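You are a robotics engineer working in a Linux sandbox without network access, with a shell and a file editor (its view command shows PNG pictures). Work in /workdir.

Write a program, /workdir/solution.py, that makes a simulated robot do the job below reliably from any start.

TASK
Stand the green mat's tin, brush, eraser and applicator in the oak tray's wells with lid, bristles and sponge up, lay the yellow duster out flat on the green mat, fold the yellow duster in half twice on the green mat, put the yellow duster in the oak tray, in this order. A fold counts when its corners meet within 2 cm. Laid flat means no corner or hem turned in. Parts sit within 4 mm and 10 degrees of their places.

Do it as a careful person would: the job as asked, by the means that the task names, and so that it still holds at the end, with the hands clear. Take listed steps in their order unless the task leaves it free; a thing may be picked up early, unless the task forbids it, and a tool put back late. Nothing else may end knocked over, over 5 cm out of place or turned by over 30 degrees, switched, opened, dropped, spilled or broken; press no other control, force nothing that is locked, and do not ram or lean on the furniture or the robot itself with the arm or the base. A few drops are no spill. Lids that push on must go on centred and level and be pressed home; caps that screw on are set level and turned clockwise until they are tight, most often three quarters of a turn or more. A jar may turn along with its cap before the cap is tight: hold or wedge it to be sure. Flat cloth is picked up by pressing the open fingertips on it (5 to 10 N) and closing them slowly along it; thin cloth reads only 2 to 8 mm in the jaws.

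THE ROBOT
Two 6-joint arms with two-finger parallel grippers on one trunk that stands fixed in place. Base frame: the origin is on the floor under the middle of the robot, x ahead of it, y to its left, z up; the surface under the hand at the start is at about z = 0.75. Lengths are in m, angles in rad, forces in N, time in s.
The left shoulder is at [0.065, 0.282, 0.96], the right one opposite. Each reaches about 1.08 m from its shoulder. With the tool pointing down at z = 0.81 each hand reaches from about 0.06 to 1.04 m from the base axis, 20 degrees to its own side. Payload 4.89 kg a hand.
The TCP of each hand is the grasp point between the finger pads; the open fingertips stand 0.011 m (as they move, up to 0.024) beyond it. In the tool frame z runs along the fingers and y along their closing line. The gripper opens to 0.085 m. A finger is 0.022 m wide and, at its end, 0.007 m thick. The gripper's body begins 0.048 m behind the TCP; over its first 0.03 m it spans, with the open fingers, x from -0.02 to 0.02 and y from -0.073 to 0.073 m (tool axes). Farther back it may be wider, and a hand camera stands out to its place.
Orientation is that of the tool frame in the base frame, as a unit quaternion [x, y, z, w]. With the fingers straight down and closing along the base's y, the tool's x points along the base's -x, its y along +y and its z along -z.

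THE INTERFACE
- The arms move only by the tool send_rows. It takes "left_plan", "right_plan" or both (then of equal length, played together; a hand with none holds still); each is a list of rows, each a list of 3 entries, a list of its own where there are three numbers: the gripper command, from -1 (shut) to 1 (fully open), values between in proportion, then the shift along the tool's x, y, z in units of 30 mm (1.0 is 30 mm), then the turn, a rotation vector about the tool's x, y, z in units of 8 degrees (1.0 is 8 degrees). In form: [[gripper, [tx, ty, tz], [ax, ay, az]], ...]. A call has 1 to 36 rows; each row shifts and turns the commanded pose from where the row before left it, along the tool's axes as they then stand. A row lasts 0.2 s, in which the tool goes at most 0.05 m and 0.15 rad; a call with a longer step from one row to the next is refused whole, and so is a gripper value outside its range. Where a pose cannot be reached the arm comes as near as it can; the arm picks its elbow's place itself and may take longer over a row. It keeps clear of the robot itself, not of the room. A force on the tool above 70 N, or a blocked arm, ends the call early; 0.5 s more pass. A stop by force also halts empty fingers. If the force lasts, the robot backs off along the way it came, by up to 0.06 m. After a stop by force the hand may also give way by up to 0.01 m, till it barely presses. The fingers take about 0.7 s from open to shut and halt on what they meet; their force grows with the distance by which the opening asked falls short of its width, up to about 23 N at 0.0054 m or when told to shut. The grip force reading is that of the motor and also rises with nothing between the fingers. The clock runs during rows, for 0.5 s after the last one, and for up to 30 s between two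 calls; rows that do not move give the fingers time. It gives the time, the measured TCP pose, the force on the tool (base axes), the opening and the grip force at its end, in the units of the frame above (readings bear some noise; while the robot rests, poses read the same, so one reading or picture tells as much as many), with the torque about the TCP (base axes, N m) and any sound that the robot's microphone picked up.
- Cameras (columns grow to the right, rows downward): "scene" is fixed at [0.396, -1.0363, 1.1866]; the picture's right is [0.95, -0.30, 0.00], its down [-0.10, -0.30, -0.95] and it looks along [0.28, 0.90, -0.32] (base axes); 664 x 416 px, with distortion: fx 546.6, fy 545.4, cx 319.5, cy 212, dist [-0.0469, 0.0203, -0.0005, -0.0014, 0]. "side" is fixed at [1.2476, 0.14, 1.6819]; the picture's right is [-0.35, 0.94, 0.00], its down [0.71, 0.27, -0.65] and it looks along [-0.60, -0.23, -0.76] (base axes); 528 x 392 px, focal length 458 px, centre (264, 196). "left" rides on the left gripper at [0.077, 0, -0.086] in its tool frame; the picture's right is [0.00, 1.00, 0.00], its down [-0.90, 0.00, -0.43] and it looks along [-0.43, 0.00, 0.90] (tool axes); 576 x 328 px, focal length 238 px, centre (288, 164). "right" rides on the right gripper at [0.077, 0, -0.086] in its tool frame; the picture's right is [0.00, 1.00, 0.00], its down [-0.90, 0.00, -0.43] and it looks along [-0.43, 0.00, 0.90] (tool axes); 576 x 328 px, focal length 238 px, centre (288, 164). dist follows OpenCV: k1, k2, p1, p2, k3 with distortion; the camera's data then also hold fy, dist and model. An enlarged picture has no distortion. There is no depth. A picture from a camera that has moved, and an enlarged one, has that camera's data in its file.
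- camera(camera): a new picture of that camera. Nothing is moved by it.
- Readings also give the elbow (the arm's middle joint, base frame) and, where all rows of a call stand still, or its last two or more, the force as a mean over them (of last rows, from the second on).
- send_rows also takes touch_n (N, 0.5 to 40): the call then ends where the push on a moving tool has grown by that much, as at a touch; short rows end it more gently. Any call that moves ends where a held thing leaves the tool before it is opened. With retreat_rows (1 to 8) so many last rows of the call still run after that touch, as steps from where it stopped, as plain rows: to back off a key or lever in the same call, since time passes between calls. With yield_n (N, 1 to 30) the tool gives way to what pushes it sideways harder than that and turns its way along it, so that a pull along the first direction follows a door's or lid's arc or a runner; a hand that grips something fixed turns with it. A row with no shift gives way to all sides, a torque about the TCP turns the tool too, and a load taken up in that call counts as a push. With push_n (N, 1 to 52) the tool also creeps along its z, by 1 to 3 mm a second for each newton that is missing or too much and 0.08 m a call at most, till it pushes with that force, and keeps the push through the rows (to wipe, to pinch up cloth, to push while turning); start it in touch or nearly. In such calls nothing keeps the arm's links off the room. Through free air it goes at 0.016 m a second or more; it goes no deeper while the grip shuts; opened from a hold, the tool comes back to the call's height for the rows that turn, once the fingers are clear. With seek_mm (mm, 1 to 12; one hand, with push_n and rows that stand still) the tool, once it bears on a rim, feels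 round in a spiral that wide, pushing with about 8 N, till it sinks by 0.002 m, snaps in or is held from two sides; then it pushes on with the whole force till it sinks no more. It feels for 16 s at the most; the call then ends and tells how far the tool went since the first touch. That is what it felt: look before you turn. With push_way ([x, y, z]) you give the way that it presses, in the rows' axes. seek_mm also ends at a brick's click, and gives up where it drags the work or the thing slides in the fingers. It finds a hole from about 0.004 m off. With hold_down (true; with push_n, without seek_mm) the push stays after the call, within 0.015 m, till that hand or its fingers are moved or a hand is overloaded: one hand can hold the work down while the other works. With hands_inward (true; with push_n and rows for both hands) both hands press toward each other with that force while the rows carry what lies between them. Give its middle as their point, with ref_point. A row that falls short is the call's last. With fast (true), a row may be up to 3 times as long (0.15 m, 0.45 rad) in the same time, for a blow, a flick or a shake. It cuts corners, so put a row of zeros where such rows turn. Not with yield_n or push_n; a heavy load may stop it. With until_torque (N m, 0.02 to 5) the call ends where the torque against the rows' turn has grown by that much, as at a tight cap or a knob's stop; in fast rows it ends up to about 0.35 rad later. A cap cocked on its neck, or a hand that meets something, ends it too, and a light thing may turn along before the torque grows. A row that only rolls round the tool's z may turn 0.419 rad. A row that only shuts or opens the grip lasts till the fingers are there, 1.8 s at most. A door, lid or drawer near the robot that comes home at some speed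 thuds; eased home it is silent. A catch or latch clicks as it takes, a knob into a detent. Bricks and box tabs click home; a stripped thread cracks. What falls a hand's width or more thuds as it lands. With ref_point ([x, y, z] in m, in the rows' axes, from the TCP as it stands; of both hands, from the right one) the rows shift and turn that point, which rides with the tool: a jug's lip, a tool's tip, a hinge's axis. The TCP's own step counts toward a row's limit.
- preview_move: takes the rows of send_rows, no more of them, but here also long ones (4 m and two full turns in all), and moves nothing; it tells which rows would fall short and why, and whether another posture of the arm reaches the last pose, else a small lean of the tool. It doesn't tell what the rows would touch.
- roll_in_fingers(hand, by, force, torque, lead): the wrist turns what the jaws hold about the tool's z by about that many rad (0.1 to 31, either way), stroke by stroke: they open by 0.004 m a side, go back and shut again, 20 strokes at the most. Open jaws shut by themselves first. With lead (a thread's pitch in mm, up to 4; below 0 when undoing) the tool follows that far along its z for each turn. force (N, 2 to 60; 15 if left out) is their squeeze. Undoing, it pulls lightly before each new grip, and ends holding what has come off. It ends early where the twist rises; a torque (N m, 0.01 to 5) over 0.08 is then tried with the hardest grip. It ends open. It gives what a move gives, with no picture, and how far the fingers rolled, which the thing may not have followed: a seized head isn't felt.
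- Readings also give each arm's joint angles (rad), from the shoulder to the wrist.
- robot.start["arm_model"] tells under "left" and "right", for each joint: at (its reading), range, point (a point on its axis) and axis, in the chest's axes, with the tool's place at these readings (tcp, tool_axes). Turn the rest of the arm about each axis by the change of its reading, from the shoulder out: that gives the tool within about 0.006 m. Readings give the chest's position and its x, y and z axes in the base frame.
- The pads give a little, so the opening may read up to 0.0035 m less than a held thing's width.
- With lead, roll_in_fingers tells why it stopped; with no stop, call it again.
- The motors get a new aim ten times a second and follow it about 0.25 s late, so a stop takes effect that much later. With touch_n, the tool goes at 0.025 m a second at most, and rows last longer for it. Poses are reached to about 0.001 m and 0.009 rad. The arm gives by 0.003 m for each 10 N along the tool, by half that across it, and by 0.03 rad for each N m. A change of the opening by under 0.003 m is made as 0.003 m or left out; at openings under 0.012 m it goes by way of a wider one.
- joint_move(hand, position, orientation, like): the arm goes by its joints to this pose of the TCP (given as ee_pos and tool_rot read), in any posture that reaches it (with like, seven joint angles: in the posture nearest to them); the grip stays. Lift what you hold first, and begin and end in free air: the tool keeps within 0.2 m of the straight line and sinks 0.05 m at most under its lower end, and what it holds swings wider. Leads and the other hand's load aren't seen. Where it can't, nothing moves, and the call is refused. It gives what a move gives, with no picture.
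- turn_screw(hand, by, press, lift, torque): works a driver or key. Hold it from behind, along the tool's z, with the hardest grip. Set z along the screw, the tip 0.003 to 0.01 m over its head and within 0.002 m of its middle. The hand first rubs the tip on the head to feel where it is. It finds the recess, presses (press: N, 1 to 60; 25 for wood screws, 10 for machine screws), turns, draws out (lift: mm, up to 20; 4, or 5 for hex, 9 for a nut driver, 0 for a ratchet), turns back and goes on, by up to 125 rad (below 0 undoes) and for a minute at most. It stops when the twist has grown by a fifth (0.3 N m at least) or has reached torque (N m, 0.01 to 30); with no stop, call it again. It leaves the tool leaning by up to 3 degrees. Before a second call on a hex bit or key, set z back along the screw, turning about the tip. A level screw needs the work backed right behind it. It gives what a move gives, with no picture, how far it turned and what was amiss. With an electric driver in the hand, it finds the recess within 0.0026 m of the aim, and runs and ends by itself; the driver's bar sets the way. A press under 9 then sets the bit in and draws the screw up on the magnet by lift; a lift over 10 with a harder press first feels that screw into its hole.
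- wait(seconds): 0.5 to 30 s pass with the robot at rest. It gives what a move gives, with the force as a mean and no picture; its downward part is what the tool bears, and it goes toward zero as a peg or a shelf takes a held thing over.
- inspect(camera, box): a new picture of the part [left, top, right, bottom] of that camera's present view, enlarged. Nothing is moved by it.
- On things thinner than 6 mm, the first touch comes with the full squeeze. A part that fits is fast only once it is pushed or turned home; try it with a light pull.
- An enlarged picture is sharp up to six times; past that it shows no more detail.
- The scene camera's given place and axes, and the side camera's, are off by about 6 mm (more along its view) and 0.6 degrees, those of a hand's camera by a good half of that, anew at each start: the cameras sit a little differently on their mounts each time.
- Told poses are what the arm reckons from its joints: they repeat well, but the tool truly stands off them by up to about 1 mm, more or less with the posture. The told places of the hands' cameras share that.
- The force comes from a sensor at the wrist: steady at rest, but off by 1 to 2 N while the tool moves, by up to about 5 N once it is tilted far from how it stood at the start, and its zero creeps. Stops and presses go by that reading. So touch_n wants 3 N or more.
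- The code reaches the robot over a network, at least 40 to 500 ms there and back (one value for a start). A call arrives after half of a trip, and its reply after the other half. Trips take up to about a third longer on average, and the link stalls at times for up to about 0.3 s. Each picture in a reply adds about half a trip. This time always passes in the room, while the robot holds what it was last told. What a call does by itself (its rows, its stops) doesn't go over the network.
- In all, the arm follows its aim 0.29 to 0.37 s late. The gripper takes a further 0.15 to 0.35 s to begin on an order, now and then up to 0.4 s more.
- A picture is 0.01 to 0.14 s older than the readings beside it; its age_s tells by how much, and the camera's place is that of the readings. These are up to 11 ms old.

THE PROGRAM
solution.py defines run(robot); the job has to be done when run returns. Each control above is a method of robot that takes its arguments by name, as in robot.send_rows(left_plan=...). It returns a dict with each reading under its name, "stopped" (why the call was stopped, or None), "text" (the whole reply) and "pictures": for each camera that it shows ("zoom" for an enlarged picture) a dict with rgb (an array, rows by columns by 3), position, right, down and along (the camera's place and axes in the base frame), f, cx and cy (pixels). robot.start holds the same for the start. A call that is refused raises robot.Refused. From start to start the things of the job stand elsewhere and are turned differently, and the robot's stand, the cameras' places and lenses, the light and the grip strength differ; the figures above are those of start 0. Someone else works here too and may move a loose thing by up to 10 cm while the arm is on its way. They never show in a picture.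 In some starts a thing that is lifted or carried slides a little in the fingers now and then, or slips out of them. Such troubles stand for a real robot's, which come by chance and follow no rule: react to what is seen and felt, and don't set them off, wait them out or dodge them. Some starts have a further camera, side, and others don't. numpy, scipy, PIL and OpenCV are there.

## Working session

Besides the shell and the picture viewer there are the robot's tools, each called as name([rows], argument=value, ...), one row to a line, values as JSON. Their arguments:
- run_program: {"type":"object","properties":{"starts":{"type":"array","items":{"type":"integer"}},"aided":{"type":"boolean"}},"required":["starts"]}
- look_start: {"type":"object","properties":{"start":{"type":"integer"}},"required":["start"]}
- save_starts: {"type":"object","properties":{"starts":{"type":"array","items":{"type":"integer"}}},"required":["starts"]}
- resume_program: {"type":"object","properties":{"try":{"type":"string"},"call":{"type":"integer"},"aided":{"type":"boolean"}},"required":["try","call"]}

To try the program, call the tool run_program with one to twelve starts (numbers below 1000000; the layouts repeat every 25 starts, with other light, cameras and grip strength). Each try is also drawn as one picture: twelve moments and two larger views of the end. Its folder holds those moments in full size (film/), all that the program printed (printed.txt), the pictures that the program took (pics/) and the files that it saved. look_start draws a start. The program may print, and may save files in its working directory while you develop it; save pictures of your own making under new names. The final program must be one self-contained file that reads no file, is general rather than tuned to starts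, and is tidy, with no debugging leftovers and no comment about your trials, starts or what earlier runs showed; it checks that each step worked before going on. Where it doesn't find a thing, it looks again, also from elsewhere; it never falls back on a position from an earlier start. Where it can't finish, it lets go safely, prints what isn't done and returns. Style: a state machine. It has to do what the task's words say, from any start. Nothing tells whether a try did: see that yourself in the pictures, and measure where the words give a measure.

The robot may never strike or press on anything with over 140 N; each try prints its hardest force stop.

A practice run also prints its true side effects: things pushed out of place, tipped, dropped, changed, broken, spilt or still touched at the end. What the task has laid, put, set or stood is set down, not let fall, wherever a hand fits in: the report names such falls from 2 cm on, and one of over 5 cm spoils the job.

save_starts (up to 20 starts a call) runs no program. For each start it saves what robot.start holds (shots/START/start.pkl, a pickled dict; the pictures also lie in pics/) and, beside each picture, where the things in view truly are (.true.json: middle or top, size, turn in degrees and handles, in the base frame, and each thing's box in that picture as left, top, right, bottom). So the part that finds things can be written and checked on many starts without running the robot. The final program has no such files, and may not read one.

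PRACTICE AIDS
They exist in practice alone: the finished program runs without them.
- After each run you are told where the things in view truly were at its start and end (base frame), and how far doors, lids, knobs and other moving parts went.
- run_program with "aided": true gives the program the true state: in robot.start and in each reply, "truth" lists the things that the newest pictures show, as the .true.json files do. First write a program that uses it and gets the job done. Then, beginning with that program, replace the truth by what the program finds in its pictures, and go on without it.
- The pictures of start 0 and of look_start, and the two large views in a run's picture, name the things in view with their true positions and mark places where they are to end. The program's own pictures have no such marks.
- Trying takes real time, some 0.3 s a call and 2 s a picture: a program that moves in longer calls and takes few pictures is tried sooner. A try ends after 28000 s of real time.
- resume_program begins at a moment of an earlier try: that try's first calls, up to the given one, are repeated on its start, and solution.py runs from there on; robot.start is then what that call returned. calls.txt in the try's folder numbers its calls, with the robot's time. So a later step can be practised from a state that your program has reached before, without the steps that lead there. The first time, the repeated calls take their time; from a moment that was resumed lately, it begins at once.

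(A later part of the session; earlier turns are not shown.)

```bash
cd /workdir && cat dev/p8_duster.py dev/e9.py dev/rs.py
```

```text
from p7_cloth import *  # build: drop


# ---------------------------------------------------------------- laying out and folding the duster

# How far along the lay, how high and how far leant the fingertips go, from the laid cloth's middle.
DIAGONAL_LAY = ((0.12, 1.14, 0.0), (0.24, 1.02, 0.0), (0.24, 0.961, 0.0), (0.03, 0.797, 0.0), (0.0, 0.769, 0.0))
HEM_LAY = ((0.188, 1.05, 0.2), (0.188, 1.036, 0.2), (0.135, 1.007, 0.3), (-0.078, 0.800, 0.6), (-0.1215, 0.7746, 0.7))
FOLD_LAY = ((0.128, 0.926, 0.1), (0.128, 0.901, 0.1), (0.080, 0.8765, 0.2), (-0.033, 0.789, 0.5), (-0.064, 0.7746, 0.7))

# The first fold's held end as it is lifted: how far forward, to the left, up and leant.
FLAG_LIFT = ((0.01, -0.03, 0.08, 0.5), (0.02, -0.07, 0.14, 0.35), (0.02, -0.08, 0.16, 0.25))
# The strip's held end: how far ahead of the end that rests, how high, and how far the right hand leans.
END_LAY = ((-0.06, 0.31, 0.4), (-0.15, 0.30, 0.4), (-0.15, 0.225, 0.4), (0.06, 0.22, 0.4),
           (0.125, 0.122, 0.4), (0.096, 0.108, 0.5), (0.056, 0.082, 0.6))
END_RETURN = ((0.022, 0.045, 0.7), (0.004, 0.018, 0.7))
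SKEW = 0.3                  # of the right hand's clamp from the strip's length
# The stack's held fold: how far past the compartment's middle, how high and how far leant.
TRAY_LAY = ((-0.135, 0.92, 0.0), (-0.135, 0.88, 0.0), (-0.04, 0.872, 0.2), (0.0, 0.835, 0.4), (0.025, 0.80, 0.5), (0.042, 0.779, 0.5))


def lay_keys(frame, lay):
    return [(*frame.out((s, 0.0)), z, frame.angle, lean) for s, z, lean in lay]


class Duster(Hands):
    """Spreads the duster, folds it twice and takes it to the tray."""

    def __init__(self, rig, eyes, kit):
        super().__init__(rig, eyes, kit)
        self.place = kit.mat.out((-0.1, 0.48))
        self.outline = None
        self.floor = None
        self.room = None

    def nearer_hand(self, xy):
        return min(HANDS, key=lambda hand: apart(xy, SHOULDER[hand][:2]))

    def search(self):
        """Looks over the table for the duster, from one place after the other."""
        for spot in (self.place, *self.kit.mat.out([(-0.1, -0.1), (-0.1, 0.3), (-0.1, 0.6), (-0.1, -0.45)])):
            hand = self.nearer_hand(spot)
            blob = spot_duster(self.eyes.overview({hand: spot - (0.08, 0.0)}), spot, 0.5, MAT_Z, 0.004)
            if blob:
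                return blob.centre
        raise Setback("the duster was not found")

    def see(self, half, z=MAT_Z + 0.002):
        """Looks straight down on the duster, expected within `half` of its last place; gives its outline."""
        for _ in range(4):
            picture = self.eyes.peer(self.nearer_hand(self.place), at(self.place, z), 0.03 + 2.3 * half, half)
            blob = spot_duster([picture], self.place, half + 0.08, z, 0.001)
            self.place = blob.centre if blob else self.search()
            if blob and blob.whole:
                break
            half = min(0.22, half + 0.04)
        if not blob:
            raise Setback("the duster was not found")
        self.outline = Outline(blob)
        return self.outline

    def chart_mat(self):
        """Notes how far each part of the mat is from its edges and from what stands on it."""
        middle = self.kit.mat.out((0.0, -0.1))
        picture = self.eyes.peer("right", at(middle, MAT_Z), 0.55, 0.4)
        self.floor = chart = Chart([picture], middle, 0.32, MAT_Z, 0.004)
        free = cv2.morphologyEx(np.uint8(chart.green | chart.yellow | ~chart.seen), cv2.MORPH_CLOSE, chart.disc(0.006))
        taken = ((free == 0) & (MAT.beyond(self.kit.mat.into(chart.xy)) < -0.012)) | (TRAY.beyond(self.kit.tray.into(chart.xy)) < 0)
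        self.room = ndimage.distance_transform_edt(~taken) * chart.cell

    def plan_place(self, size, cost, angles, overhang=0.0):
        """The frame for a rectangle on the free part of the mat at which `cost` of it is least."""
        mat, rim = self.kit.mat, Shape(size, MAT_Z, blunt=0.0).edge[::3, :2]
        options = []
        for angle in angles:
            reach = np.abs(Frame((0, 0), angle).out(rim)).max(0)
            for x in np.arange(-overhang, 0.06, 0.02) + reach[0] + 0.028 - MAT.size[0] / 2:
                for y in np.arange(0.1, reach[1] + 0.025 - MAT.size[1] / 2, -0.005):
                    frame = Frame(mat.out((x, y)), mat.angle + angle)
                    points = frame.out(rim)
                    points = points[mat.into(points)[:, 0] > -MAT.size[0] / 2]
                    if self.floor.value(self.room, points).min() > 0.02:
                        options.append(frame)
                        break
        if not options:
            raise Setback("there is no room for the duster on the mat")
        return min(options, key=cost)

    def lay_strain(self, frame, lay, half=HEM / 2 - INSET):
        pair = Pair(half, {hand: -math.pi / 2 for hand in HANDS})
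        return max(strain for key in lay_keys(frame, lay)[1::3] for _, strain in pair.poses(*key).values())

    def pinch_lean(self, frame, forward):
        return max(pinch_pose(hand, frame.out((forward, SIDE[hand] * (HEM / 2 - INSET))), frame.angle + math.pi / 2, MAT_Z, 0.04)[1]
                   for hand in HANDS)

    def flat_place(self):
        def cost(frame):
            return (3 * self.lay_strain(frame, HEM_LAY) ** 6 + self.pinch_lean(frame, 0.0)
                    + 0.3 * abs(frame.angle - self.kit.mat.angle) + frame.centre[0])
        return self.plan_place((HEM, HEM), cost, np.radians(np.arange(0, 36, 5)))

    def rough_place(self):
        def cost(frame):
            return (3 * self.lay_strain(frame, HEM_LAY) ** 6 + self.pinch_lean(frame, HEM / 2 - 0.015)
                    + 0.3 * abs(frame.angle - self.kit.mat.angle) + 1.5 * abs(frame.centre[0] - self.kit.mat.centre[0] + 0.045))
        return self.plan_place((HEM, HEM), cost, np.radians(np.arange(0, 46, 5)), overhang=0.1)

    def pick_tip(self, attempt):
        """Picks the duster up by one of its sharpest tips; gives the hand."""
        outline = self.see(0.15, self.level(self.place) + 0.01)
        tips = sorted(outline.corners(0.018, 2.6).values(), key=lambda corner: corner.angle)
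        tip = tips[attempt % min(3, len(tips))]
        hand = "left" if apart(tip.point, SHOULDER["left"][:2]) < 0.88 else "right"
        z = self.level(tip.point) + 0.01
        picture = self.eyes.peer(hand, at(tip.point, z), 0.25, 0.14)
        blob = spot_duster([picture], tip.point, 0.16, z, 0.001)
        close = [c for c in Outline(blob).corners(0.018, 2.6).values() if apart(c.point, tip.point) < 0.015] if blob else []
        if not close:
            raise Setback("the duster has been moved")
        tip = min(close, key=lambda corner: corner.angle)
        note("tip", hand, tip.point, math.degrees(tip.angle), tip.inward); truth(self.rig, "heap")  # dbg
        yaw = heading(tip.inward)
        if abs(wrap(yaw - heading(outward(hand, tip.point)))) > 2.7:
            yaw += math.pi
        self.pinch({hand: (tip.point + tip.inward * 0.014, yaw)}, 0.032)
        return hand

    def lay_diagonal(self, holder):
        """Gets two opposite corners into the hands and lays the duster down as a triangle."""
        mat = self.kit.mat
        angle, twists = mat.angle + 0.38, {hand: -SIDE[hand] * math.pi / 2 for hand in HANDS}
        frame = Frame(mat.out((-0.185, 0.035)) - 0.19 * across(along(angle)), angle)
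        keys = lay_keys(frame, DIAGONAL_LAY)
        for _ in range(4):
            length = self.take_lowest(holder, mat.out((np.clip(0.76 - mat.centre[0], -0.11, 0.1), 0.04)))
            note("length", length)  # dbg
            self.shift([OTHER[holder]], 0.04 * UP)
            self.move({hand: [pose] for hand, (pose, _) in Pair(max(0.1, length / 2 - 0.02), twists).poses(*keys[0]).items()})
            self.holding(*HANDS)
            if length > 0.335:
                break
            self.rig.fingers([holder], [0.04])
            holder = OTHER[holder]
            self.eyes.travel({holder: self.rig.aim[holder]})
        else:
            raise Setback("no two opposite corners of the duster could be taken")
        pair = Pair(min(0.19, length / 2 + 0.007), twists)
        self.move({hand: [pose] for hand, (pose, _) in pair.poses(*keys[0]).items()}, 0.005, touch_n=4)
        truth(self.rig, "stretched")  # dbg
        self.sweep(pair, keys, 0.015)
        self.place = frame.out((0.08, 0.0))
        self.rig.fingers(HANDS, [0.025])
        self.move({h: [(self.rig.aim[h][0] + at(SIDE[h] * 0.03 * frame.axes[1], rise), self.rig.aim[h][1]) for rise in (0.01, 0.06)]
                   for h in HANDS}, 0.015)

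    def twists(self, grips, angle, frame, lay):
        """Each hand's yaw from the held line's heading: one that its wrist allows throughout, camera on the high side."""
        def demerit(hand, twist):
            pose, lean = pinch_pose(hand, grips[hand], angle + twist, MAT_Z, 0.04)
            pair = Pair(HEM / 2 - INSET, {h: twist for h in HANDS})
            rolls = [posture(hand, *pose)[1]] + [posture(hand, *pair.poses(*key)[hand][0])[1] for key in lay_keys(frame, lay)]
            return 10 * (max(np.abs(np.unwrap(rolls))) > MAX_ROLL) - pose[1][2, 0] + 0.02 * max(np.abs(rolls))
        return {hand: min((-math.pi / 2, math.pi / 2), key=lambda twist: demerit(hand, twist)) for hand in HANDS}

    def lift_and_lay(self, grips, gap, drift, frame, lay):
        """Pinches the cloth at each hand's place, lifts it clear and lays it down in a frame."""
        middle = (grips["left"] + grips["right"]) / 2
        angle = frame.angle + wrap(heading(-across(grips["left"] - grips["right"])) - frame.angle)
        twists = self.twists(grips, angle, frame, lay)
        self.pinch({hand: (grips[hand], angle + twists[hand]) for hand in HANDS}, gap)
        tips = [p + rot[:, 2] * fingertip(0) for p, rot in (self.rig.pose(hand) for hand in HANDS)]
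        pair = Pair(apart(*tips) / 2 + 0.001, twists)
        middle, keys = (tips[0] + tips[1])[:2] / 2, lay_keys(frame, lay)
        top = keys[0][2] + 0.015
        self.sweep(pair, [(*middle, MAT_Z + 0.01, angle, 0.0), (*(middle + drift), MAT_Z + 0.6 * (top - MAT_Z), angle, 0.0),
                          (*(middle + drift), top, angle, 0.0), keys[0]], 0.03)
        self.rig.robot.wait(seconds=1)
        truth(self.rig, "hang")  # dbg
        self.sweep(pair, keys, 0.015)
        self.place = frame.centre
        self.slide_out({hand: frame.axes[0] for hand in HANDS})

    def hem_grips(self, right, left):
        """Where the hands pinch a hem's two corners, and the way from the hem into the cloth."""
        way = unit(left.point - right.point)
        inward = across(way)
        ends = [right.point + way * INSET + inward * 0.015, left.point - way * INSET + inward * 0.015]
        if way @ self.kit.mat.out((-0.5, 1.0)) - way @ self.kit.mat.centre < 0:
            ends.reverse()
        return {"right": ends[0], "left": ends[1]}, inward

    def lay_by_hem(self):
        """Lays the duster out by the best hem that both hands can pinch; tells whether there was one."""
        def lean(hem):
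            grips, inward = self.hem_grips(*hem[1:])
            return max(pinch_pose(hand, grips[hand], heading(across(inward)), MAT_Z, 0.04)[1] for hand in HANDS)
        hems = [hem for hem in self.outline.hems() if lean(hem) < 0.6]
        note("hems", [(hem[0], lean(hem), hem[1].point, hem[2].point) for hem in self.outline.hems()])  # dbg
        if not hems:
            return False
        hem = min(hems, key=lambda hem: hem[0] + 0.02 * lean(hem) + 0.005 * self.hem_grips(*hem[1:])[1][0])
        grips, inward = self.hem_grips(*hem[1:])
        clean = hem[0] < 0.025 and inward @ across(grips["left"] - grips["right"]) > 0
        frame = self.flat_place() if clean else self.rough_place()
        note("lay", clean, self.kit.mat.into(frame.centre), math.degrees(frame.angle), self.lay_strain(frame, HEM_LAY))  # dbg
        self.lift_and_lay(grips, 0.036, inward * 0.09, frame, HEM_LAY)
        return True

    def measure(self, half, angle, tag):
        frame, size, corners = self.see(half).box(angle)
        note(tag, "box", frame.centre, math.degrees(frame.angle), size * 1000, "corners", (np.abs(corners) - size / 2) * 1000, "fill", self.outline.area / size.prod())  # dbg
        truth(self.rig, tag)  # dbg
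        return frame, size, corners

    def fold_across(self, frame, corners):
        """Lifts the flat duster by the middles of its side hems, so that it hangs in two halves, and lays it down."""
        grips = {"right": frame.out(corners[:2].mean(0) + (0, 0.012)), "left": frame.out(corners[2:].mean(0) - (0, 0.012))}
        strip = self.plan_place((HEM / 2, HEM), lambda f: f.centre[0] - f.centre[1], [0.0])
        self.lift_and_lay(grips, 0.04, np.zeros(2), strip, FOLD_LAY)

    def take_double_corner(self, angle):
        """Lifts the first fold's held end until the two corners beside it hang free, and clamps these."""
        rig, held = self.rig, Frame(self.tips("left")[:2], angle)
        lift = [leant("left", at(held.out((x, y)), MAT_Z + z), angle, -lean * held.axes[1])[0] for x, y, z, lean in FLAG_LIFT]
        corner = at(held.out(np.add(FLAG_LIFT[-1][:2], (-0.030, 0.005))), MAT_Z + FLAG_LIFT[-1][2] - 0.128)
        clamp = corner + at(0.006 * held.axes[0], 0.018)
        self.eyes.travel({"right": self.reach_under(clamp, angle, 0.08, 0.5)}, OPEN)
        self.move({"left": lift + lift[-1:] * 3}, 0.015)
        note("flag", self.tips("left"), corner); self.eyes.look("right"); truth(rig, "flag")  # dbg
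        self.move({"right": [self.reach_under(clamp, angle, 0.0, 0.5)] * 2}, 0.02)
        rig.fingers(["right"], [0.0])
        note("clamp", self.tips("right"), rig.gap("right")); self.eyes.look("right"); truth(rig, "clamp")  # dbg
        self.holding(*HANDS)

    def end_poses(self, end, length, forward, height, lean):
        """Both hands' poses with the strip's held end `forward` of the frame `end`, which is `length` wide."""
        right = at(end.out((forward + 0.026, 0.009 - length / 2)), MAT_Z + height)
        left = at(end.out((forward + 0.012, min(0.132 - length / 2, length / 2 - 0.012))), MAT_Z + height)
        return {"left": leant("left", left, end.angle, -0.7 * end.axes[1]),
                "right": leant("right", right, end.angle + math.pi / 2 - SKEW, lean * along(end.angle - SKEW))}

    def carry_end(self, end, length, keys):
        poses = [self.end_poses(end, length, *key) for key in keys]
        self.move({hand: [pose[hand][0] for pose in poses] for hand in HANDS}, 0.015)
        self.holding(*HANDS)

    def resting_end(self, end):
        """The frame and the length of the strip's end that lies on the mat, near the frame `end`."""
        z = MAT_Z + 0.003
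        blob = spot_duster([self.eyes.look("left", at(end.centre, z), 0.11)], end.centre, 0.16, z, 0.001)
        corners = [corner.point for corner in Outline(blob).corners(0.02, 2.2).values()] if blob else [end.centre]
        expected = end.out([(0.0, -HEM / 4), (0.0, HEM / 4)])
        right, left = (min(corners, key=lambda corner: apart(corner, place)) for place in expected)
        note("resting", right, left, end.into(right) * 1000, end.into(left) * 1000, apart(right, left))  # dbg
        if max(apart(right, expected[0]), apart(left, expected[1])) > 0.045 or abs(apart(right, left) - HEM / 2) > 0.02:
            raise Setback("the strip's end did not come to lie straight")
        return Frame((right + left) / 2, heading(-across(left - right))), apart(right, left)

    def fold_along(self, end):
        """Lifts the strip by one end, lays down half of it and brings the held end back onto the other."""
        self.carry_end(end, HEM / 2, END_LAY[:2])
        self.rig.robot.wait(seconds=1)
        truth(self.rig, "hang")  # dbg
        self.carry_end(end, HEM / 2, END_LAY[2:])
        end, length = self.resting_end(end)
        truth(self.rig, "hover")  # dbg
        self.carry_end(end, length, END_RETURN)
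        note("down", self.tips("left"), self.tips("right")); truth(self.rig, "down")  # dbg
        self.slide_out({"left": -end.axes[1], "right": along(end.angle - SKEW)})
        self.place = end.out((HEM / 4, 0.0))
        return end.angle

    def pat(self, corner, inward):
        """Presses a curl out of a corner with the shut fingers, which come down slanting outward."""
        hand, low = self.nearer_hand(corner), corner + 0.018 * inward
        yaw = heading(outward(hand, low)) + wrap(heading(inward) - heading(outward(hand, low)), math.pi)
        z = self.level(low) + 0.002
        self.eyes.travel({hand: pinch_pose(hand, low + 0.0175 * inward, yaw, z + 0.025, 0.0)[0]}, 0.0)
        self.move({hand: [pinch_pose(hand, low, yaw, z, 0.0)[0]]}, 0.006)
        self.rig.play({hand: [self.rig.aim[hand]] * 4}, push_n=4)
        self.shift([hand], 0.04 * UP)

    def tray_poses(self, hand, skew):
        """The poses in which a hand, leant by `skew` along the held fold, draws the stack over the tray's wall."""
        box = Frame(self.kit.tray.out(COMPARTMENT), self.kit.tray.angle + math.pi / 2)
        return [leant(hand, at(box.out((s, 0.0)), z), box.angle + math.pi / 2 * self.twist[hand],
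                      -lean * box.axes[0] - skew * box.axes[1]) for s, z, lean in TRAY_LAY]

    def put_away(self, stack, size):
        """Pinches the stack by the middle of its second fold, lifts it and draws it into the tray."""
        rig, hand = self.rig, "right"
        self.twist = {"left": -1, "right": -1}
        self.pinch_edge(hand, stack.out((size[0] / 2, 0.0)), -stack.axes[0], stack.angle - math.pi / 2, 0.04, 0.04, 4)
        truth(rig, "pinched"); self.eyes.look(hand)  # dbg
        poses = [pose for pose, _ in self.tray_poses(hand, 0.0)]
        p, rot = rig.aim[hand]
        self.move({hand: [(p + at(-0.03 * stack.axes[0], 0.08), rot), (p + at(-0.05 * stack.axes[0], 0.17), rot), poses[0]]}, 0.02)
        rig.robot.wait(seconds=1)
        truth(rig, "hanging"); self.eyes.look(hand)  # dbg
        self.holding(hand)
        self.move({hand: poses[1:]}, 0.012)
        truth(rig, "in"); self.eyes.look(hand)  # dbg
        rig.fingers([hand], [0.02])
        way = self.kit.tray.axes[1]
        self.shift([hand], at(0.015 * way, 0.03), at(0.02 * way, 0.08))
        self.place = self.kit.tray.out(COMPARTMENT)
from rs import resume,pop
def zoomscene(d,point,half):
    import json,glob
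    c=json.load(open(sorted(glob.glob('/workdir/runs/050_start20/pics/*scene.json'))[-1]))
    from cam import project
    u,v=project(c,point)[0]; s=c['f']*half/apart(point,c['position'])
    return d.rig.robot.inspect(camera='scene',box=[int(u-1.5*s),int(v-s),int(u+1.5*s),int(v+s)])
def tr(d,tag):
    zoomscene(d,d.tips('right')-0.04*UP,0.13); d.eyes.look('right'); return truth(d.rig,tag)
def edge(d,stack,size,bite,tilt,push,step):
    rig=d.rig; hand='right'; way=-stack.axes[0]; e=stack.out((size[0]/2,0)); yaw=stack.angle-math.pi/2
    gap=bite+0.008
    d.touch_down({hand: pinch_pose(hand, e + way * (bite - gap / 2), yaw, MAT_Z+0.005, gap, way * tilt)[0]}, gap)
    rig.play({hand: [rig.aim[hand]] * 4}, push_n=push); note('torque',rig.reply['right_torque'],rig.force(hand))
    p, rot = rig.aim[hand]; p=p-UP*push*0.0003
    gaps=list(np.repeat(list(np.linspace(gap,0.012,round((gap-0.012)/step)+1)[1:])+[0.0],3))+[0.0]*2
    path = [(p + at(way, -tilt) * (gap - g) / 2 - rot[:, 2] * (fingertip(g) - fingertip(gap)), rot) for g in gaps]
    rig.play({hand: path}, {hand: gaps}); note('closed',rig.gap(hand),rig.force(hand))
    d.shift([hand], *[0.004 * UP] * 3); note('gap',rig.gap(hand))
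    tr(d,'pinched')
    box = Frame(d.kit.tray.out(COMPARTMENT), d.kit.tray.angle + math.pi / 2)
    P=lambda s,z,l: leant(hand, at(box.out((s, 0.0)), z), box.angle - math.pi / 2, -l * box.axes[0])[0]
    p, rot = rig.aim[hand]
    d.move({hand: [(p + at(-0.03 * stack.axes[0], 0.08), rot), (p + at(-0.05 * stack.axes[0], 0.17), rot), P(-0.14,0.94,0)]}, 0.02)
    rig.robot.wait(seconds=1)
    T=tr(d,'hanging'); L=0.94-T[:,2].min(); note('L',L)
    d.move({hand:[P(*k) for k in ((-0.14,0.768+L,0),(-0.05,0.765+L,0.2),(L-0.11,0.835,0.4),(L-0.085,0.80,0.5),(L-0.07,0.779,0.5))]},0.012)
    tr(d,'in')
    rig.fingers([hand], [0.02]); d.shift([hand], at(0.015 * box.axes[0], 0.03), at(0.02 * box.axes[0], 0.08))
def corner(d,stack,size,depth,gap,direction,lean):
    rig=d.rig; hand='right'; b=along(stack.angle+math.pi/4)
    d.pinch({hand:(stack.out(size/2)-b*depth,heading(b))},gap)
    d.shift([hand], *[0.004 * UP] * 3); tr(d,'pinched')
    box = Frame(d.kit.tray.out(COMPARTMENT), d.kit.tray.angle + direction)
    P=lambda s,z,l: leant(hand, at(box.out((s, 0.0)), z), box.angle, -l * box.axes[0])[0]
    p, rot = rig.aim[hand]
    d.move({hand: [(p + at(-0.04 * b, 0.10), rot), (p + at(-0.09 * b, 0.24), rot), P(-0.17,1.02,0)]}, 0.02)
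    rig.robot.wait(seconds=1)
    T=tr(d,'hanging'); L=1.02-T[:,2].min(); note('L',L,'offset',box.into(T[:,:2].mean(0)))
    d.move({hand:[P(*k) for k in ((-0.17,0.765+L,0),(-0.06,0.76+L,0),(0,0.90,lean/2))]},0.012)
    tr(d,'half')
    d.move({hand:[P(*k) for k in ((0.06,0.83,lean),(0.085,0.795,lean),(0.092,0.775,lean))]},0.012)
    tr(d,'in')
    rig.fingers([hand], [0.025]); d.shift([hand], at(0.01 * box.axes[0], 0.03), at(0.01 * box.axes[0], 0.08))
def run(robot):
    name,v=pop()
    d=resume(robot,'038_start20',globals()); note(name,v)
    stack,size=Frame((0.7013,-0.367),math.radians(1.19)),np.array([0.1497,0.1482])
    globals()[name](d,stack,size,*v)
    d.place = d.kit.tray.out(COMPARTMENT)
    d.measure(0.13,0,'tray')
import pickle
def resume(robot,run,G,held=()):
    """G: the program's globals"""
    from dbg import Spy
    st=pickle.load(open(f'/workdir/runs/{run}/state.pkl','rb'))
    pickle.dump(st,open('state.pkl','wb'))
    robot=Spy(robot); robot.start=dict(robot.start); robot.start['pictures']=st[2]
    rig=G['Rig'](robot)
    for h in held: rig.asked[h]=0
    eyes=G['Eyes'](rig); eyes.error,eyes.balance=st[0],st[1]
    kit=G['Kit'](rig,eyes,G['Frame'](*st[3]),G['Frame'](*st[4]))
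    d=G['Duster'](rig,eyes,kit)
    d.floor=G['Chart']([],kit.mat.out((0.0,-0.1)),0.32,0.759,0.004); d.room=st[6]
    d.place=kit.mat.out((-0.1,-0.1))
    return d
def pop():
    """next job from dev/queue (one python literal per line)"""
    L=open('/workdir/dev/queue').read().splitlines()
    open('/workdir/dev/queue','w').write('\n'.join(L[1:]))
    return eval(L[0])
```

```bash
cd /workdir && cat dev/p2_vision.py dev/p3_shapes.py
```

```text
from p1_motion import *  # build: drop


# ---------------------------------------------------------------- pictures

class Picture:
    """A hand camera's picture. `error` is the shift and turn by which the camera sits off its mount."""

    def __init__(self, data, error, balance=1.0, gap=OPEN):
        self.rgb = np.asarray(data["rgb"], np.float32)[..., :3] * np.float32(balance)
        self.f, self.middle = data["f"], np.array([data["cx"], data["cy"]])
        self.told = np.array(data["position"]), np.column_stack([data[k] for k in ("right", "down", "along")])
        self.correct(error)
        self.free = np.zeros(self.rgb.shape[:2], np.uint8)
        self.free[1:-1, 1:-1] = 1
        tip, inner = fingertip(gap) + 0.005, gap / 2 - 0.005
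        pad = [(x, y, z) for x in (-0.016, 0.016) for y in (inner, inner + 0.023) for z in (tip, tip - 0.045)]
        link = [(x, y, z) for x in (-0.02, 0.02) for y, z in ((inner + 0.036, tip - 0.033), (0.085, -0.045))]
        for side in (-1, 1):
            for part in (pad, link + pad[1::2]):
                local = (np.array(part) * [1, side, 1] - CAMERA_AT) @ CAMERA_AXES
                corners = np.int32(self.middle + self.f * local[:, :2] / local[:, 2:])
                cv2.fillConvexPoly(self.free, cv2.convexHull(corners), 0)

    def correct(self, error):
        position, axes = self.told
        self.position, self.axes = position + axes @ error[:3], axes @ turn(error[3:])

    def pixels(self, points):
        local = (np.asarray(points) - self.position) @ self.axes
        return self.middle + self.f * local[..., :2] / np.maximum(local[..., 2:], 1e-3)

    def rays(self, pixels):
        flat = (np.asarray(pixels) - self.middle) / self.f
        return np.concatenate([flat, np.ones_like(flat[..., :1])], -1) @ self.axes.T

    def ground(self, pixels, z):
        rays = self.rays(pixels)
        return self.position + rays * ((z - self.position[2]) / rays[..., 2])[..., None]

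    def sample(self, points):
        """Colours at a grid of points, and which of these are in view, past the fingers."""
        columns, rows = np.moveaxis(np.clip(self.pixels(points) - 0.5, -9, 9999).astype(np.float32), -1, 0)
        return (cv2.remap(self.rgb, columns, rows, cv2.INTER_LINEAR, borderMode=cv2.BORDER_REPLICATE),
                cv2.remap(self.free, columns, rows, cv2.INTER_NEAREST) > 0)


def white_balance(rgb):
    """Channel gains that make a room's commonest tint, that of its table, walls and floor, grey."""
    level = np.log(cv2.blur(rgb, (5, 5))[:200:3, ::3].reshape(-1, 3) + 4.0)
    tints, tint = level - level[:, 1:2], np.zeros(3)
    for window in (0.25, 0.15, 0.1, 0.1):
        tint = np.median(tints[np.abs(tints - tint).max(1) < window], 0)
    return np.exp(-tint)


def tints(rgb):
    """The log ratios of red and of blue to green, which the light changes little, and the green itself."""
    red, green, blue = np.moveaxis(np.log(cv2.GaussianBlur(rgb, (0, 0), 0.8) + 4.0), -1, 0)
    return red - green, blue - green, np.exp(green)


def is_yellow(warm, cool):
    return (cool < -0.58) & (warm > -0.05) & (warm < 0.5) & (cool + warm < -0.4)


class Chart:
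    """Pictures laid out from above on the level z, sorted by colour; rows run along x, columns along y."""

    def __init__(self, pictures, centre, half, z, cell):
        self.origin, self.cell, self.z = np.asarray(centre)[:2] - half, cell, z
        shape = np.round(2 * np.ones(2) * half / cell).astype(int) + 1
        self.xy = self.place(np.moveaxis(np.indices(shape), 0, -1))
        self.rgb, self.seen = np.zeros((*shape, 3), np.float32), np.zeros(shape, bool)
        for picture in pictures:
            rgb, seen = picture.sample(np.dstack([self.xy, np.full(shape, z)]))
            self.rgb[~self.seen] = rgb[~self.seen]
            self.seen |= seen
        seen, (warm, cool, light) = self.seen, tints(self.rgb)
        self.warm, self.cool, self.light = warm, cool, light
        self.green = seen & (warm < -0.11) & (cool < 0.0)
        self.red = seen & (warm > 0.55) & (cool > -0.35)
        self.yellow = seen & is_yellow(warm, cool)
        self.wood = seen & (warm > 0.11) & (warm < 0.55) & (cool < -0.18) & ~self.yellow
        self.grey = seen & (warm > -0.11) & (warm < 0.16) & (np.abs(cool + 0.03) < 0.2)
        usual = np.median(light[self.green]) if self.green.sum() > 200 else 80.0
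        dim = cv2.GaussianBlur(light, (0, 0), 0.002 / cell) < 1.15 * usual
        darkest = cv2.erode(np.where(self.grey, cv2.blur(light, (3, 3)), 255), self.disc(0.012))
        self.pale = self.grey & (light > min(1.6 * usual, 200))
        self.black = self.grey & (light < 1.3 * darkest) & (light < 1.4 * usual)
        self.bare = self.green | (self.grey & dim)

    @property
    def bristly(self):
        level = np.uint8(40 * np.log(self.rgb[..., 1] + 8))
        window = 2 * round(0.0045 / self.cell) + 1
        rough = cv2.GaussianBlur(25 * np.float32(cv2.absdiff(level, cv2.medianBlur(level, window))), (0, 0), window / 6)
        return self.seen & (cv2.medianBlur(np.uint8(np.clip(rough, 0, 255)), window) > 45) & ~self.green & ~self.red

    def place(self, index):
        return self.origin + self.cell * np.asarray(index, float)

    def value(self, layer, xy):
        index = np.moveaxis((np.asarray(xy) - self.origin) / self.cell, -1, 0)
        flat = ndimage.map_coordinates(layer.astype(np.float32), index.reshape(2, -1), order=1)
        return flat.reshape(index.shape[1:])

    def disc(self, radius):
        size = 2 * max(1, round(radius / self.cell)) + 1
        return cv2.getStructuringElement(cv2.MORPH_ELLIPSE, (size, size))

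    def blobs(self, mask, close=0.0, trim=0.0):
        """The mask's filled patches, with gaps closed and thin parts trimmed, the largest first."""
        mask = mask.astype(np.uint8)
        if close:
            mask = cv2.morphologyEx(mask, cv2.MORPH_CLOSE, self.disc(close))
        mask = ndimage.binary_fill_holes(mask).astype(np.uint8)
        if trim:
            mask = cv2.morphologyEx(mask, cv2.MORPH_OPEN, self.disc(trim))
        labels, count = ndimage.label(mask)
        order = np.argsort(-np.bincount(labels.ravel())[1:])[:12]
        return [Blob(self, labels == k + 1) for k in order] if count else []


class Blob:
    """A patch of a chart, with its outline and the smallest rectangle round it."""

    def __init__(self, chart, mask):
        self.chart, self.mask = chart, mask
        self.area = float(mask.sum()) * chart.cell ** 2
        self.centre = chart.xy[mask].mean(0)
        contour = max(cv2.findContours(mask.astype(np.uint8), cv2.RETR_EXTERNAL, cv2.CHAIN_APPROX_NONE)[0], key=len)
        self.outline = chart.place(contour[:, 0, ::-1])
        box = chart.place(cv2.boxPoints(cv2.minAreaRect(contour))[:, ::-1])
        short, long = sorted([box[1] - box[0], box[2] - box[1]], key=np.linalg.norm)
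        self.frame = Frame(box.mean(0), heading(long))
        self.length, self.width = (float(np.linalg.norm(side)) + chart.cell for side in (long, short))
        self.whole = bool(ndimage.binary_erosion(chart.seen, iterations=2)[mask].all())


class Frame:
    """A place and heading on the table."""

    def __init__(self, centre, angle):
        self.centre, self.angle = np.array(centre, float), float(angle)
        self.axes = np.array([along(angle), across(along(angle))])

    def out(self, local):
        return self.centre + np.asarray(local) @ self.axes

    def into(self, xy):
        return (np.asarray(xy) - self.centre) @ self.axes.T
from p2_vision import *  # build: drop


# ---------------------------------------------------------------- the mat, the tray and the kit

TABLE_Z, MAT_Z = 0.750, 0.759
FLOOR_Z, BLOCK_Z, WALL_Z = MAT_Z + 0.006, MAT_Z + 0.018, MAT_Z + 0.030
BLOCK_END = -0.054          # in the tray's frame: the wells lie before this, the compartment behind
COMPARTMENT = np.array([0.046, 0.0])


def line_edge(start, end, z, margin=0.003):
    """Points on a level edge: x, y, z, then the direction to the left of its run."""
    start, end = np.array(start), np.array(end)
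    way, length = unit(end - start), apart(start, end)
    return [[*(start + way * s), z, *across(way)]
            for s in np.linspace(margin, length - margin, max(5, round(length / 0.004)))]


class Shape:
    """A disc (size: diameter) or a rectangle (size: length, width) of one colour, at the level z."""

    def __init__(self, size, z, colour=None, contrast=None, blunt=0.003):
        self.size, self.z, self.colour, self.contrast = np.array(size), z, colour, contrast
        self.round = len(size) == 1
        if self.round:
            ways = [along(a) for a in np.linspace(0, 2 * math.pi, max(24, round(size[0] * 800)), endpoint=False)]
            self.edge = np.array([[*(way * size[0] / 2), z, *way] for way in ways])
        else:
            box = np.array([[-1, -1], [-1, 1], [1, 1], [1, -1]]) * self.size / 2
            self.edge = np.vstack([line_edge(box[k - 1], box[k], z, blunt) for k in range(4)])

    def beyond(self, local):
        """How far points of the shape's own frame lie outside it."""
        if self.round:
            return np.linalg.norm(local, axis=-1) - self.size[0] / 2
        over = np.abs(local) - self.size / 2
        return np.linalg.norm(np.maximum(over, 0), axis=-1) + np.minimum(over.max(-1), 0)

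    def matches(self, chart, ring, step=6, foot=(0.0, 0.0)):
        """Scores and frames, best first, where the shape covers its colour and has none round it.

        Seen from aside, a thing's foot seems shifted by `foot`; its sides then count neither way.
        """
        colour = np.where(chart.seen, 2.0 * getattr(chart, self.colour) - 1.0, 0.0).astype(np.float32)
        half = math.ceil((np.linalg.norm(self.size) / 2 + ring + np.linalg.norm(foot)) / chart.cell)
        offsets = (np.moveaxis(np.indices((2 * half + 1,) * 2), 0, -1) - half) * chart.cell
        angles, fits = np.radians([0] if self.round else np.arange(-90, 90, step)), []
        for angle in angles:
            levels = [self.beyond(Frame(np.multiply(foot, t), angle).into(offsets)) for t in (0, 0.3, 0.6, 1)]
            inside, outside = levels[0] < 0, np.abs(np.min(levels, 0) - ring / 2) < ring / 2
            pattern = np.float32(inside / inside.sum() - outside / outside.sum()) / 2
            fits.append(cv2.filter2D(colour, -1, pattern, borderType=cv2.BORDER_CONSTANT))
        best = np.max(fits, 0)
        peaks = np.argwhere((best == ndimage.maximum_filter(best, half)) & (best > 0.3))
        return sorted(((float(best[i, j]), Frame(chart.place((i, j)), angles[np.argmax([f[i, j] for f in fits])]))
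                       for i, j in peaks), key=lambda match: -match[0])


class Item:
    """A piece of the kit: how it looks from above, where its well is, and how it is held."""

    def __init__(self, shape, height, tips, well, clearance, stand=0.0):
        self.shape, self.height = shape, height
        self.stand = stand                  # how far its holder raises it
        self.tips = tips                    # how far above its foot the fingertips hold it
        self.well = Frame(well, math.pi / 2)
        self.hole = Shape(clearance, BLOCK_Z)


MAT = Shape((0.44, 0.70), MAT_Z, "green")
TRAY = Shape((0.292, 0.206), BLOCK_Z + 0.006, "wood", (1, 0, 0))
ITEMS = {
    "tin": Item(Shape((0.056,), MAT_Z + 0.026, "red", (1, -1, 0)), 0.029, 0.015, (-0.0980, 0.0640), (0.0575,)),
    "brush": Item(Shape((0.100, 0.033), MAT_Z + 0.021, "bristly", blunt=0.011),
                  0.041, 0.0145, (-0.1208, -0.0381), (0.1014, 0.0340)),
    "eraser": Item(Shape((0.040, 0.016), MAT_Z + 0.043, "pale", (1, 0, 0)),
                   0.045, 0.028, (-0.0760, -0.0143), (0.0414, 0.0178)),
    "applicator": Item(Shape((0.025,), MAT_Z + 0.057, "black"),
                       0.063, 0.034, (-0.0760, -0.0731), (0.0144,), stand=0.004),
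}


def tray_rims():
    """The tray's top edges, each point with the direction off the top face."""
    rims = [np.column_stack([item.well.out(item.hole.edge[:, :2]), item.hole.edge[:, 2],
                             -item.hole.edge[:, 3:] @ item.well.axes]) for item in ITEMS.values()]
    x, y = TRAY.size / 2
    for z, way in ((BLOCK_Z, [(BLOCK_END - 0.008, -y), (-x, -y), (-x, y), (BLOCK_END - 0.008, y)]),
                   (WALL_Z, [(BLOCK_END, y), (x, y), (x, -y), (BLOCK_END, -y)])):
        rims += [line_edge(start, end, z) for start, end in zip(way, way[1:])]
    return np.vstack(rims)


RIMS = tray_rims()


def match_rims(picture, tray, reach):
    """Slides and turns the tray's frame to where its rims best match a picture; gives score and frame."""
    shifts = np.moveaxis(np.indices((25, 25)), 0, -1).reshape(-1, 2) * reach / 12 - reach
    turns = np.linspace(-1, 1, 9) * reach * 3
    pivot = tray.out((-0.1, 0.0))
    score = np.zeros((len(turns), len(shifts)))
    for z in (BLOCK_Z, WALL_Z):
        rims = RIMS[RIMS[:, 2] == z]
        chart = Chart([picture], tray.centre, 0.2, z, 0.0007)
        shade = cv2.GaussianBlur(np.log(chart.rgb[..., 0] + 8), (0, 0), 0.6 + reach * 70)
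        slopes = [slope * ndimage.binary_erosion(chart.seen, iterations=3) for slope in np.gradient(shade)]
        for k, extra in enumerate(turns):
            frame = Frame(pivot + along(tray.angle + extra) * 0.1, tray.angle + extra)
            xy, off = frame.out(rims[:, :2]) + shifts[:, None], rims[:, 3:] @ frame.axes
            drop = -sum(chart.value(slopes[i], xy) * off[:, i] for i in range(2))
            score[k] += np.clip(drop, -0.05, 0.05).sum(1)
    k, j = np.unravel_index(score.argmax(), score.shape)
    angle = tray.angle + turns[k]
    return score[k, j], Frame(pivot + along(angle) * 0.1 + shifts[j], angle)


def trace(picture, edge, frame, reach, contrast):
    """The points of an edge that a picture shows within `reach` of their places, and their pixels.

    `contrast` weighs the colours that fall across the edge; without it, any change counts.
    """
    steps = np.arange(-reach - 0.0008, reach + 0.00081, 0.0001)
    xy, off = frame.out(edge[:, :2]), edge[:, 3:] @ frame.axes
    colour, seen = 20.0, True
    for aside in (-0.0012, -0.0006, 0.0, 0.0006, 0.0012):
        line = (xy + aside * off[:, ::-1] * [-1, 1])[:, None] + steps[:, None] * off[:, None]
        rgb, clear = picture.sample(np.dstack([line, edge[:, 2:3] + 0 * steps]))
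        colour, seen = colour + rgb, seen & clear.all(1)
    slope = ndimage.gaussian_filter1d(colour / colour.max(1)[:, None, :1], 3.0, axis=1, order=1)[:, 8:-8]
    drop = -slope @ contrast if contrast else np.linalg.norm(slope, axis=-1)
    peak = drop.argmax(1)
    good = seen & (drop.max(1) > 0.008) & (peak > 0) & (peak < drop.shape[1] - 1)
    found = np.column_stack([xy + steps[peak + 8, None] * off, edge[:, 2]])
    return edge[good], picture.pixels(found[good])


def fit_edges(pictures, frames, edge, contrast, extra, scale):
    """Fits a frame to an edge that pictures show near `frames`; gives it, `extra` and the share that agrees.

    `extra` is fitted along, and expected to be of the size `scale`: one value is the height by
    which the edge stands higher than given, six are the camera's error.
    """
    def misses(values):
        frame, found = Frame(values[:2], values[2]), []
        for picture, (points, pixels) in zip(pictures, traces):
            if len(extra) == 6:
                picture.correct(values[3:])
            seen = picture.ground(pixels, points[:, 2] + (values[3] if len(extra) == 1 else 0.0))
            found.append(((frame.into(seen[:, :2]) - points[:, :2]) * points[:, 3:]).sum(1))
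        return np.concatenate([*found, values[3:] / scale * 0.0002, [(values[2] - first[2]) * 1e-4]])

    values = first = np.array([*frames[0].centre, frames[0].angle, *extra])
    for reach in (0.004, 0.003, 0.002, 0.001):
        raised = edge + np.array([0, 0, values[3] if len(extra) == 1 else 0.0, 0, 0])
        traces = [trace(picture, raised, frame, reach, contrast) for picture, frame in zip(pictures, frames)]
        traces = [(points - (raised - edge)[0], pixels) for points, pixels in traces]
        if sum(len(points) for points, _ in traces) < 12:
            return frames[0], extra, 0.0
        values = optimize.least_squares(misses, values, loss="cauchy", f_scale=reach / 4, x_scale=0.001).x
        frames = [Frame(values[:2], values[2])] * len(pictures)
    agreeing = (np.abs(misses(values)[:-len(extra) - 1]) < 0.0006).sum()
    return frames[0], values[3:], agreeing / (len(edge) * len(pictures))


def fit_tray(pictures, tray, reach, error=()):
    frames = [match_rims(picture, tray, reach)[1] for picture in pictures]
    return fit_edges(pictures, frames, RIMS, TRAY.contrast, error, np.repeat([0.004, 0.008], len(error) // 2))


def spot_tray(pictures):
    """The tray's rough frame in wide pictures, with x from the wells to the compartment, or None."""
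    found = TRAY.matches(Chart(pictures, (0.8, 0.0), np.array([0.44, 0.72]), TRAY.z, 0.004), 0.02, 3)
    if not found or found[0][0] < 0.55:
        return None
    ends = [Frame(found[0][1].centre, found[0][1].angle + half_turn) for half_turn in (0.0, math.pi)]
    return max((match_rims(picture, end, 0.02) for picture in pictures for end in ends), key=lambda m: m[0])[1]


def spot_mat(pictures):
    """The mat's frame in wide pictures, with x along its short side and away from the robot, or None."""
    chart = Chart(pictures, (0.8, -0.15), np.array([0.44, 0.72]), MAT.z, 0.002)
    for blob in chart.blobs(chart.green, trim=0.004)[:1]:
        if apart((blob.width, blob.length), MAT.size) < 0.04:
            return Frame(blob.frame.centre, wrap(blob.frame.angle + math.pi / 2, math.pi))
    return None
```

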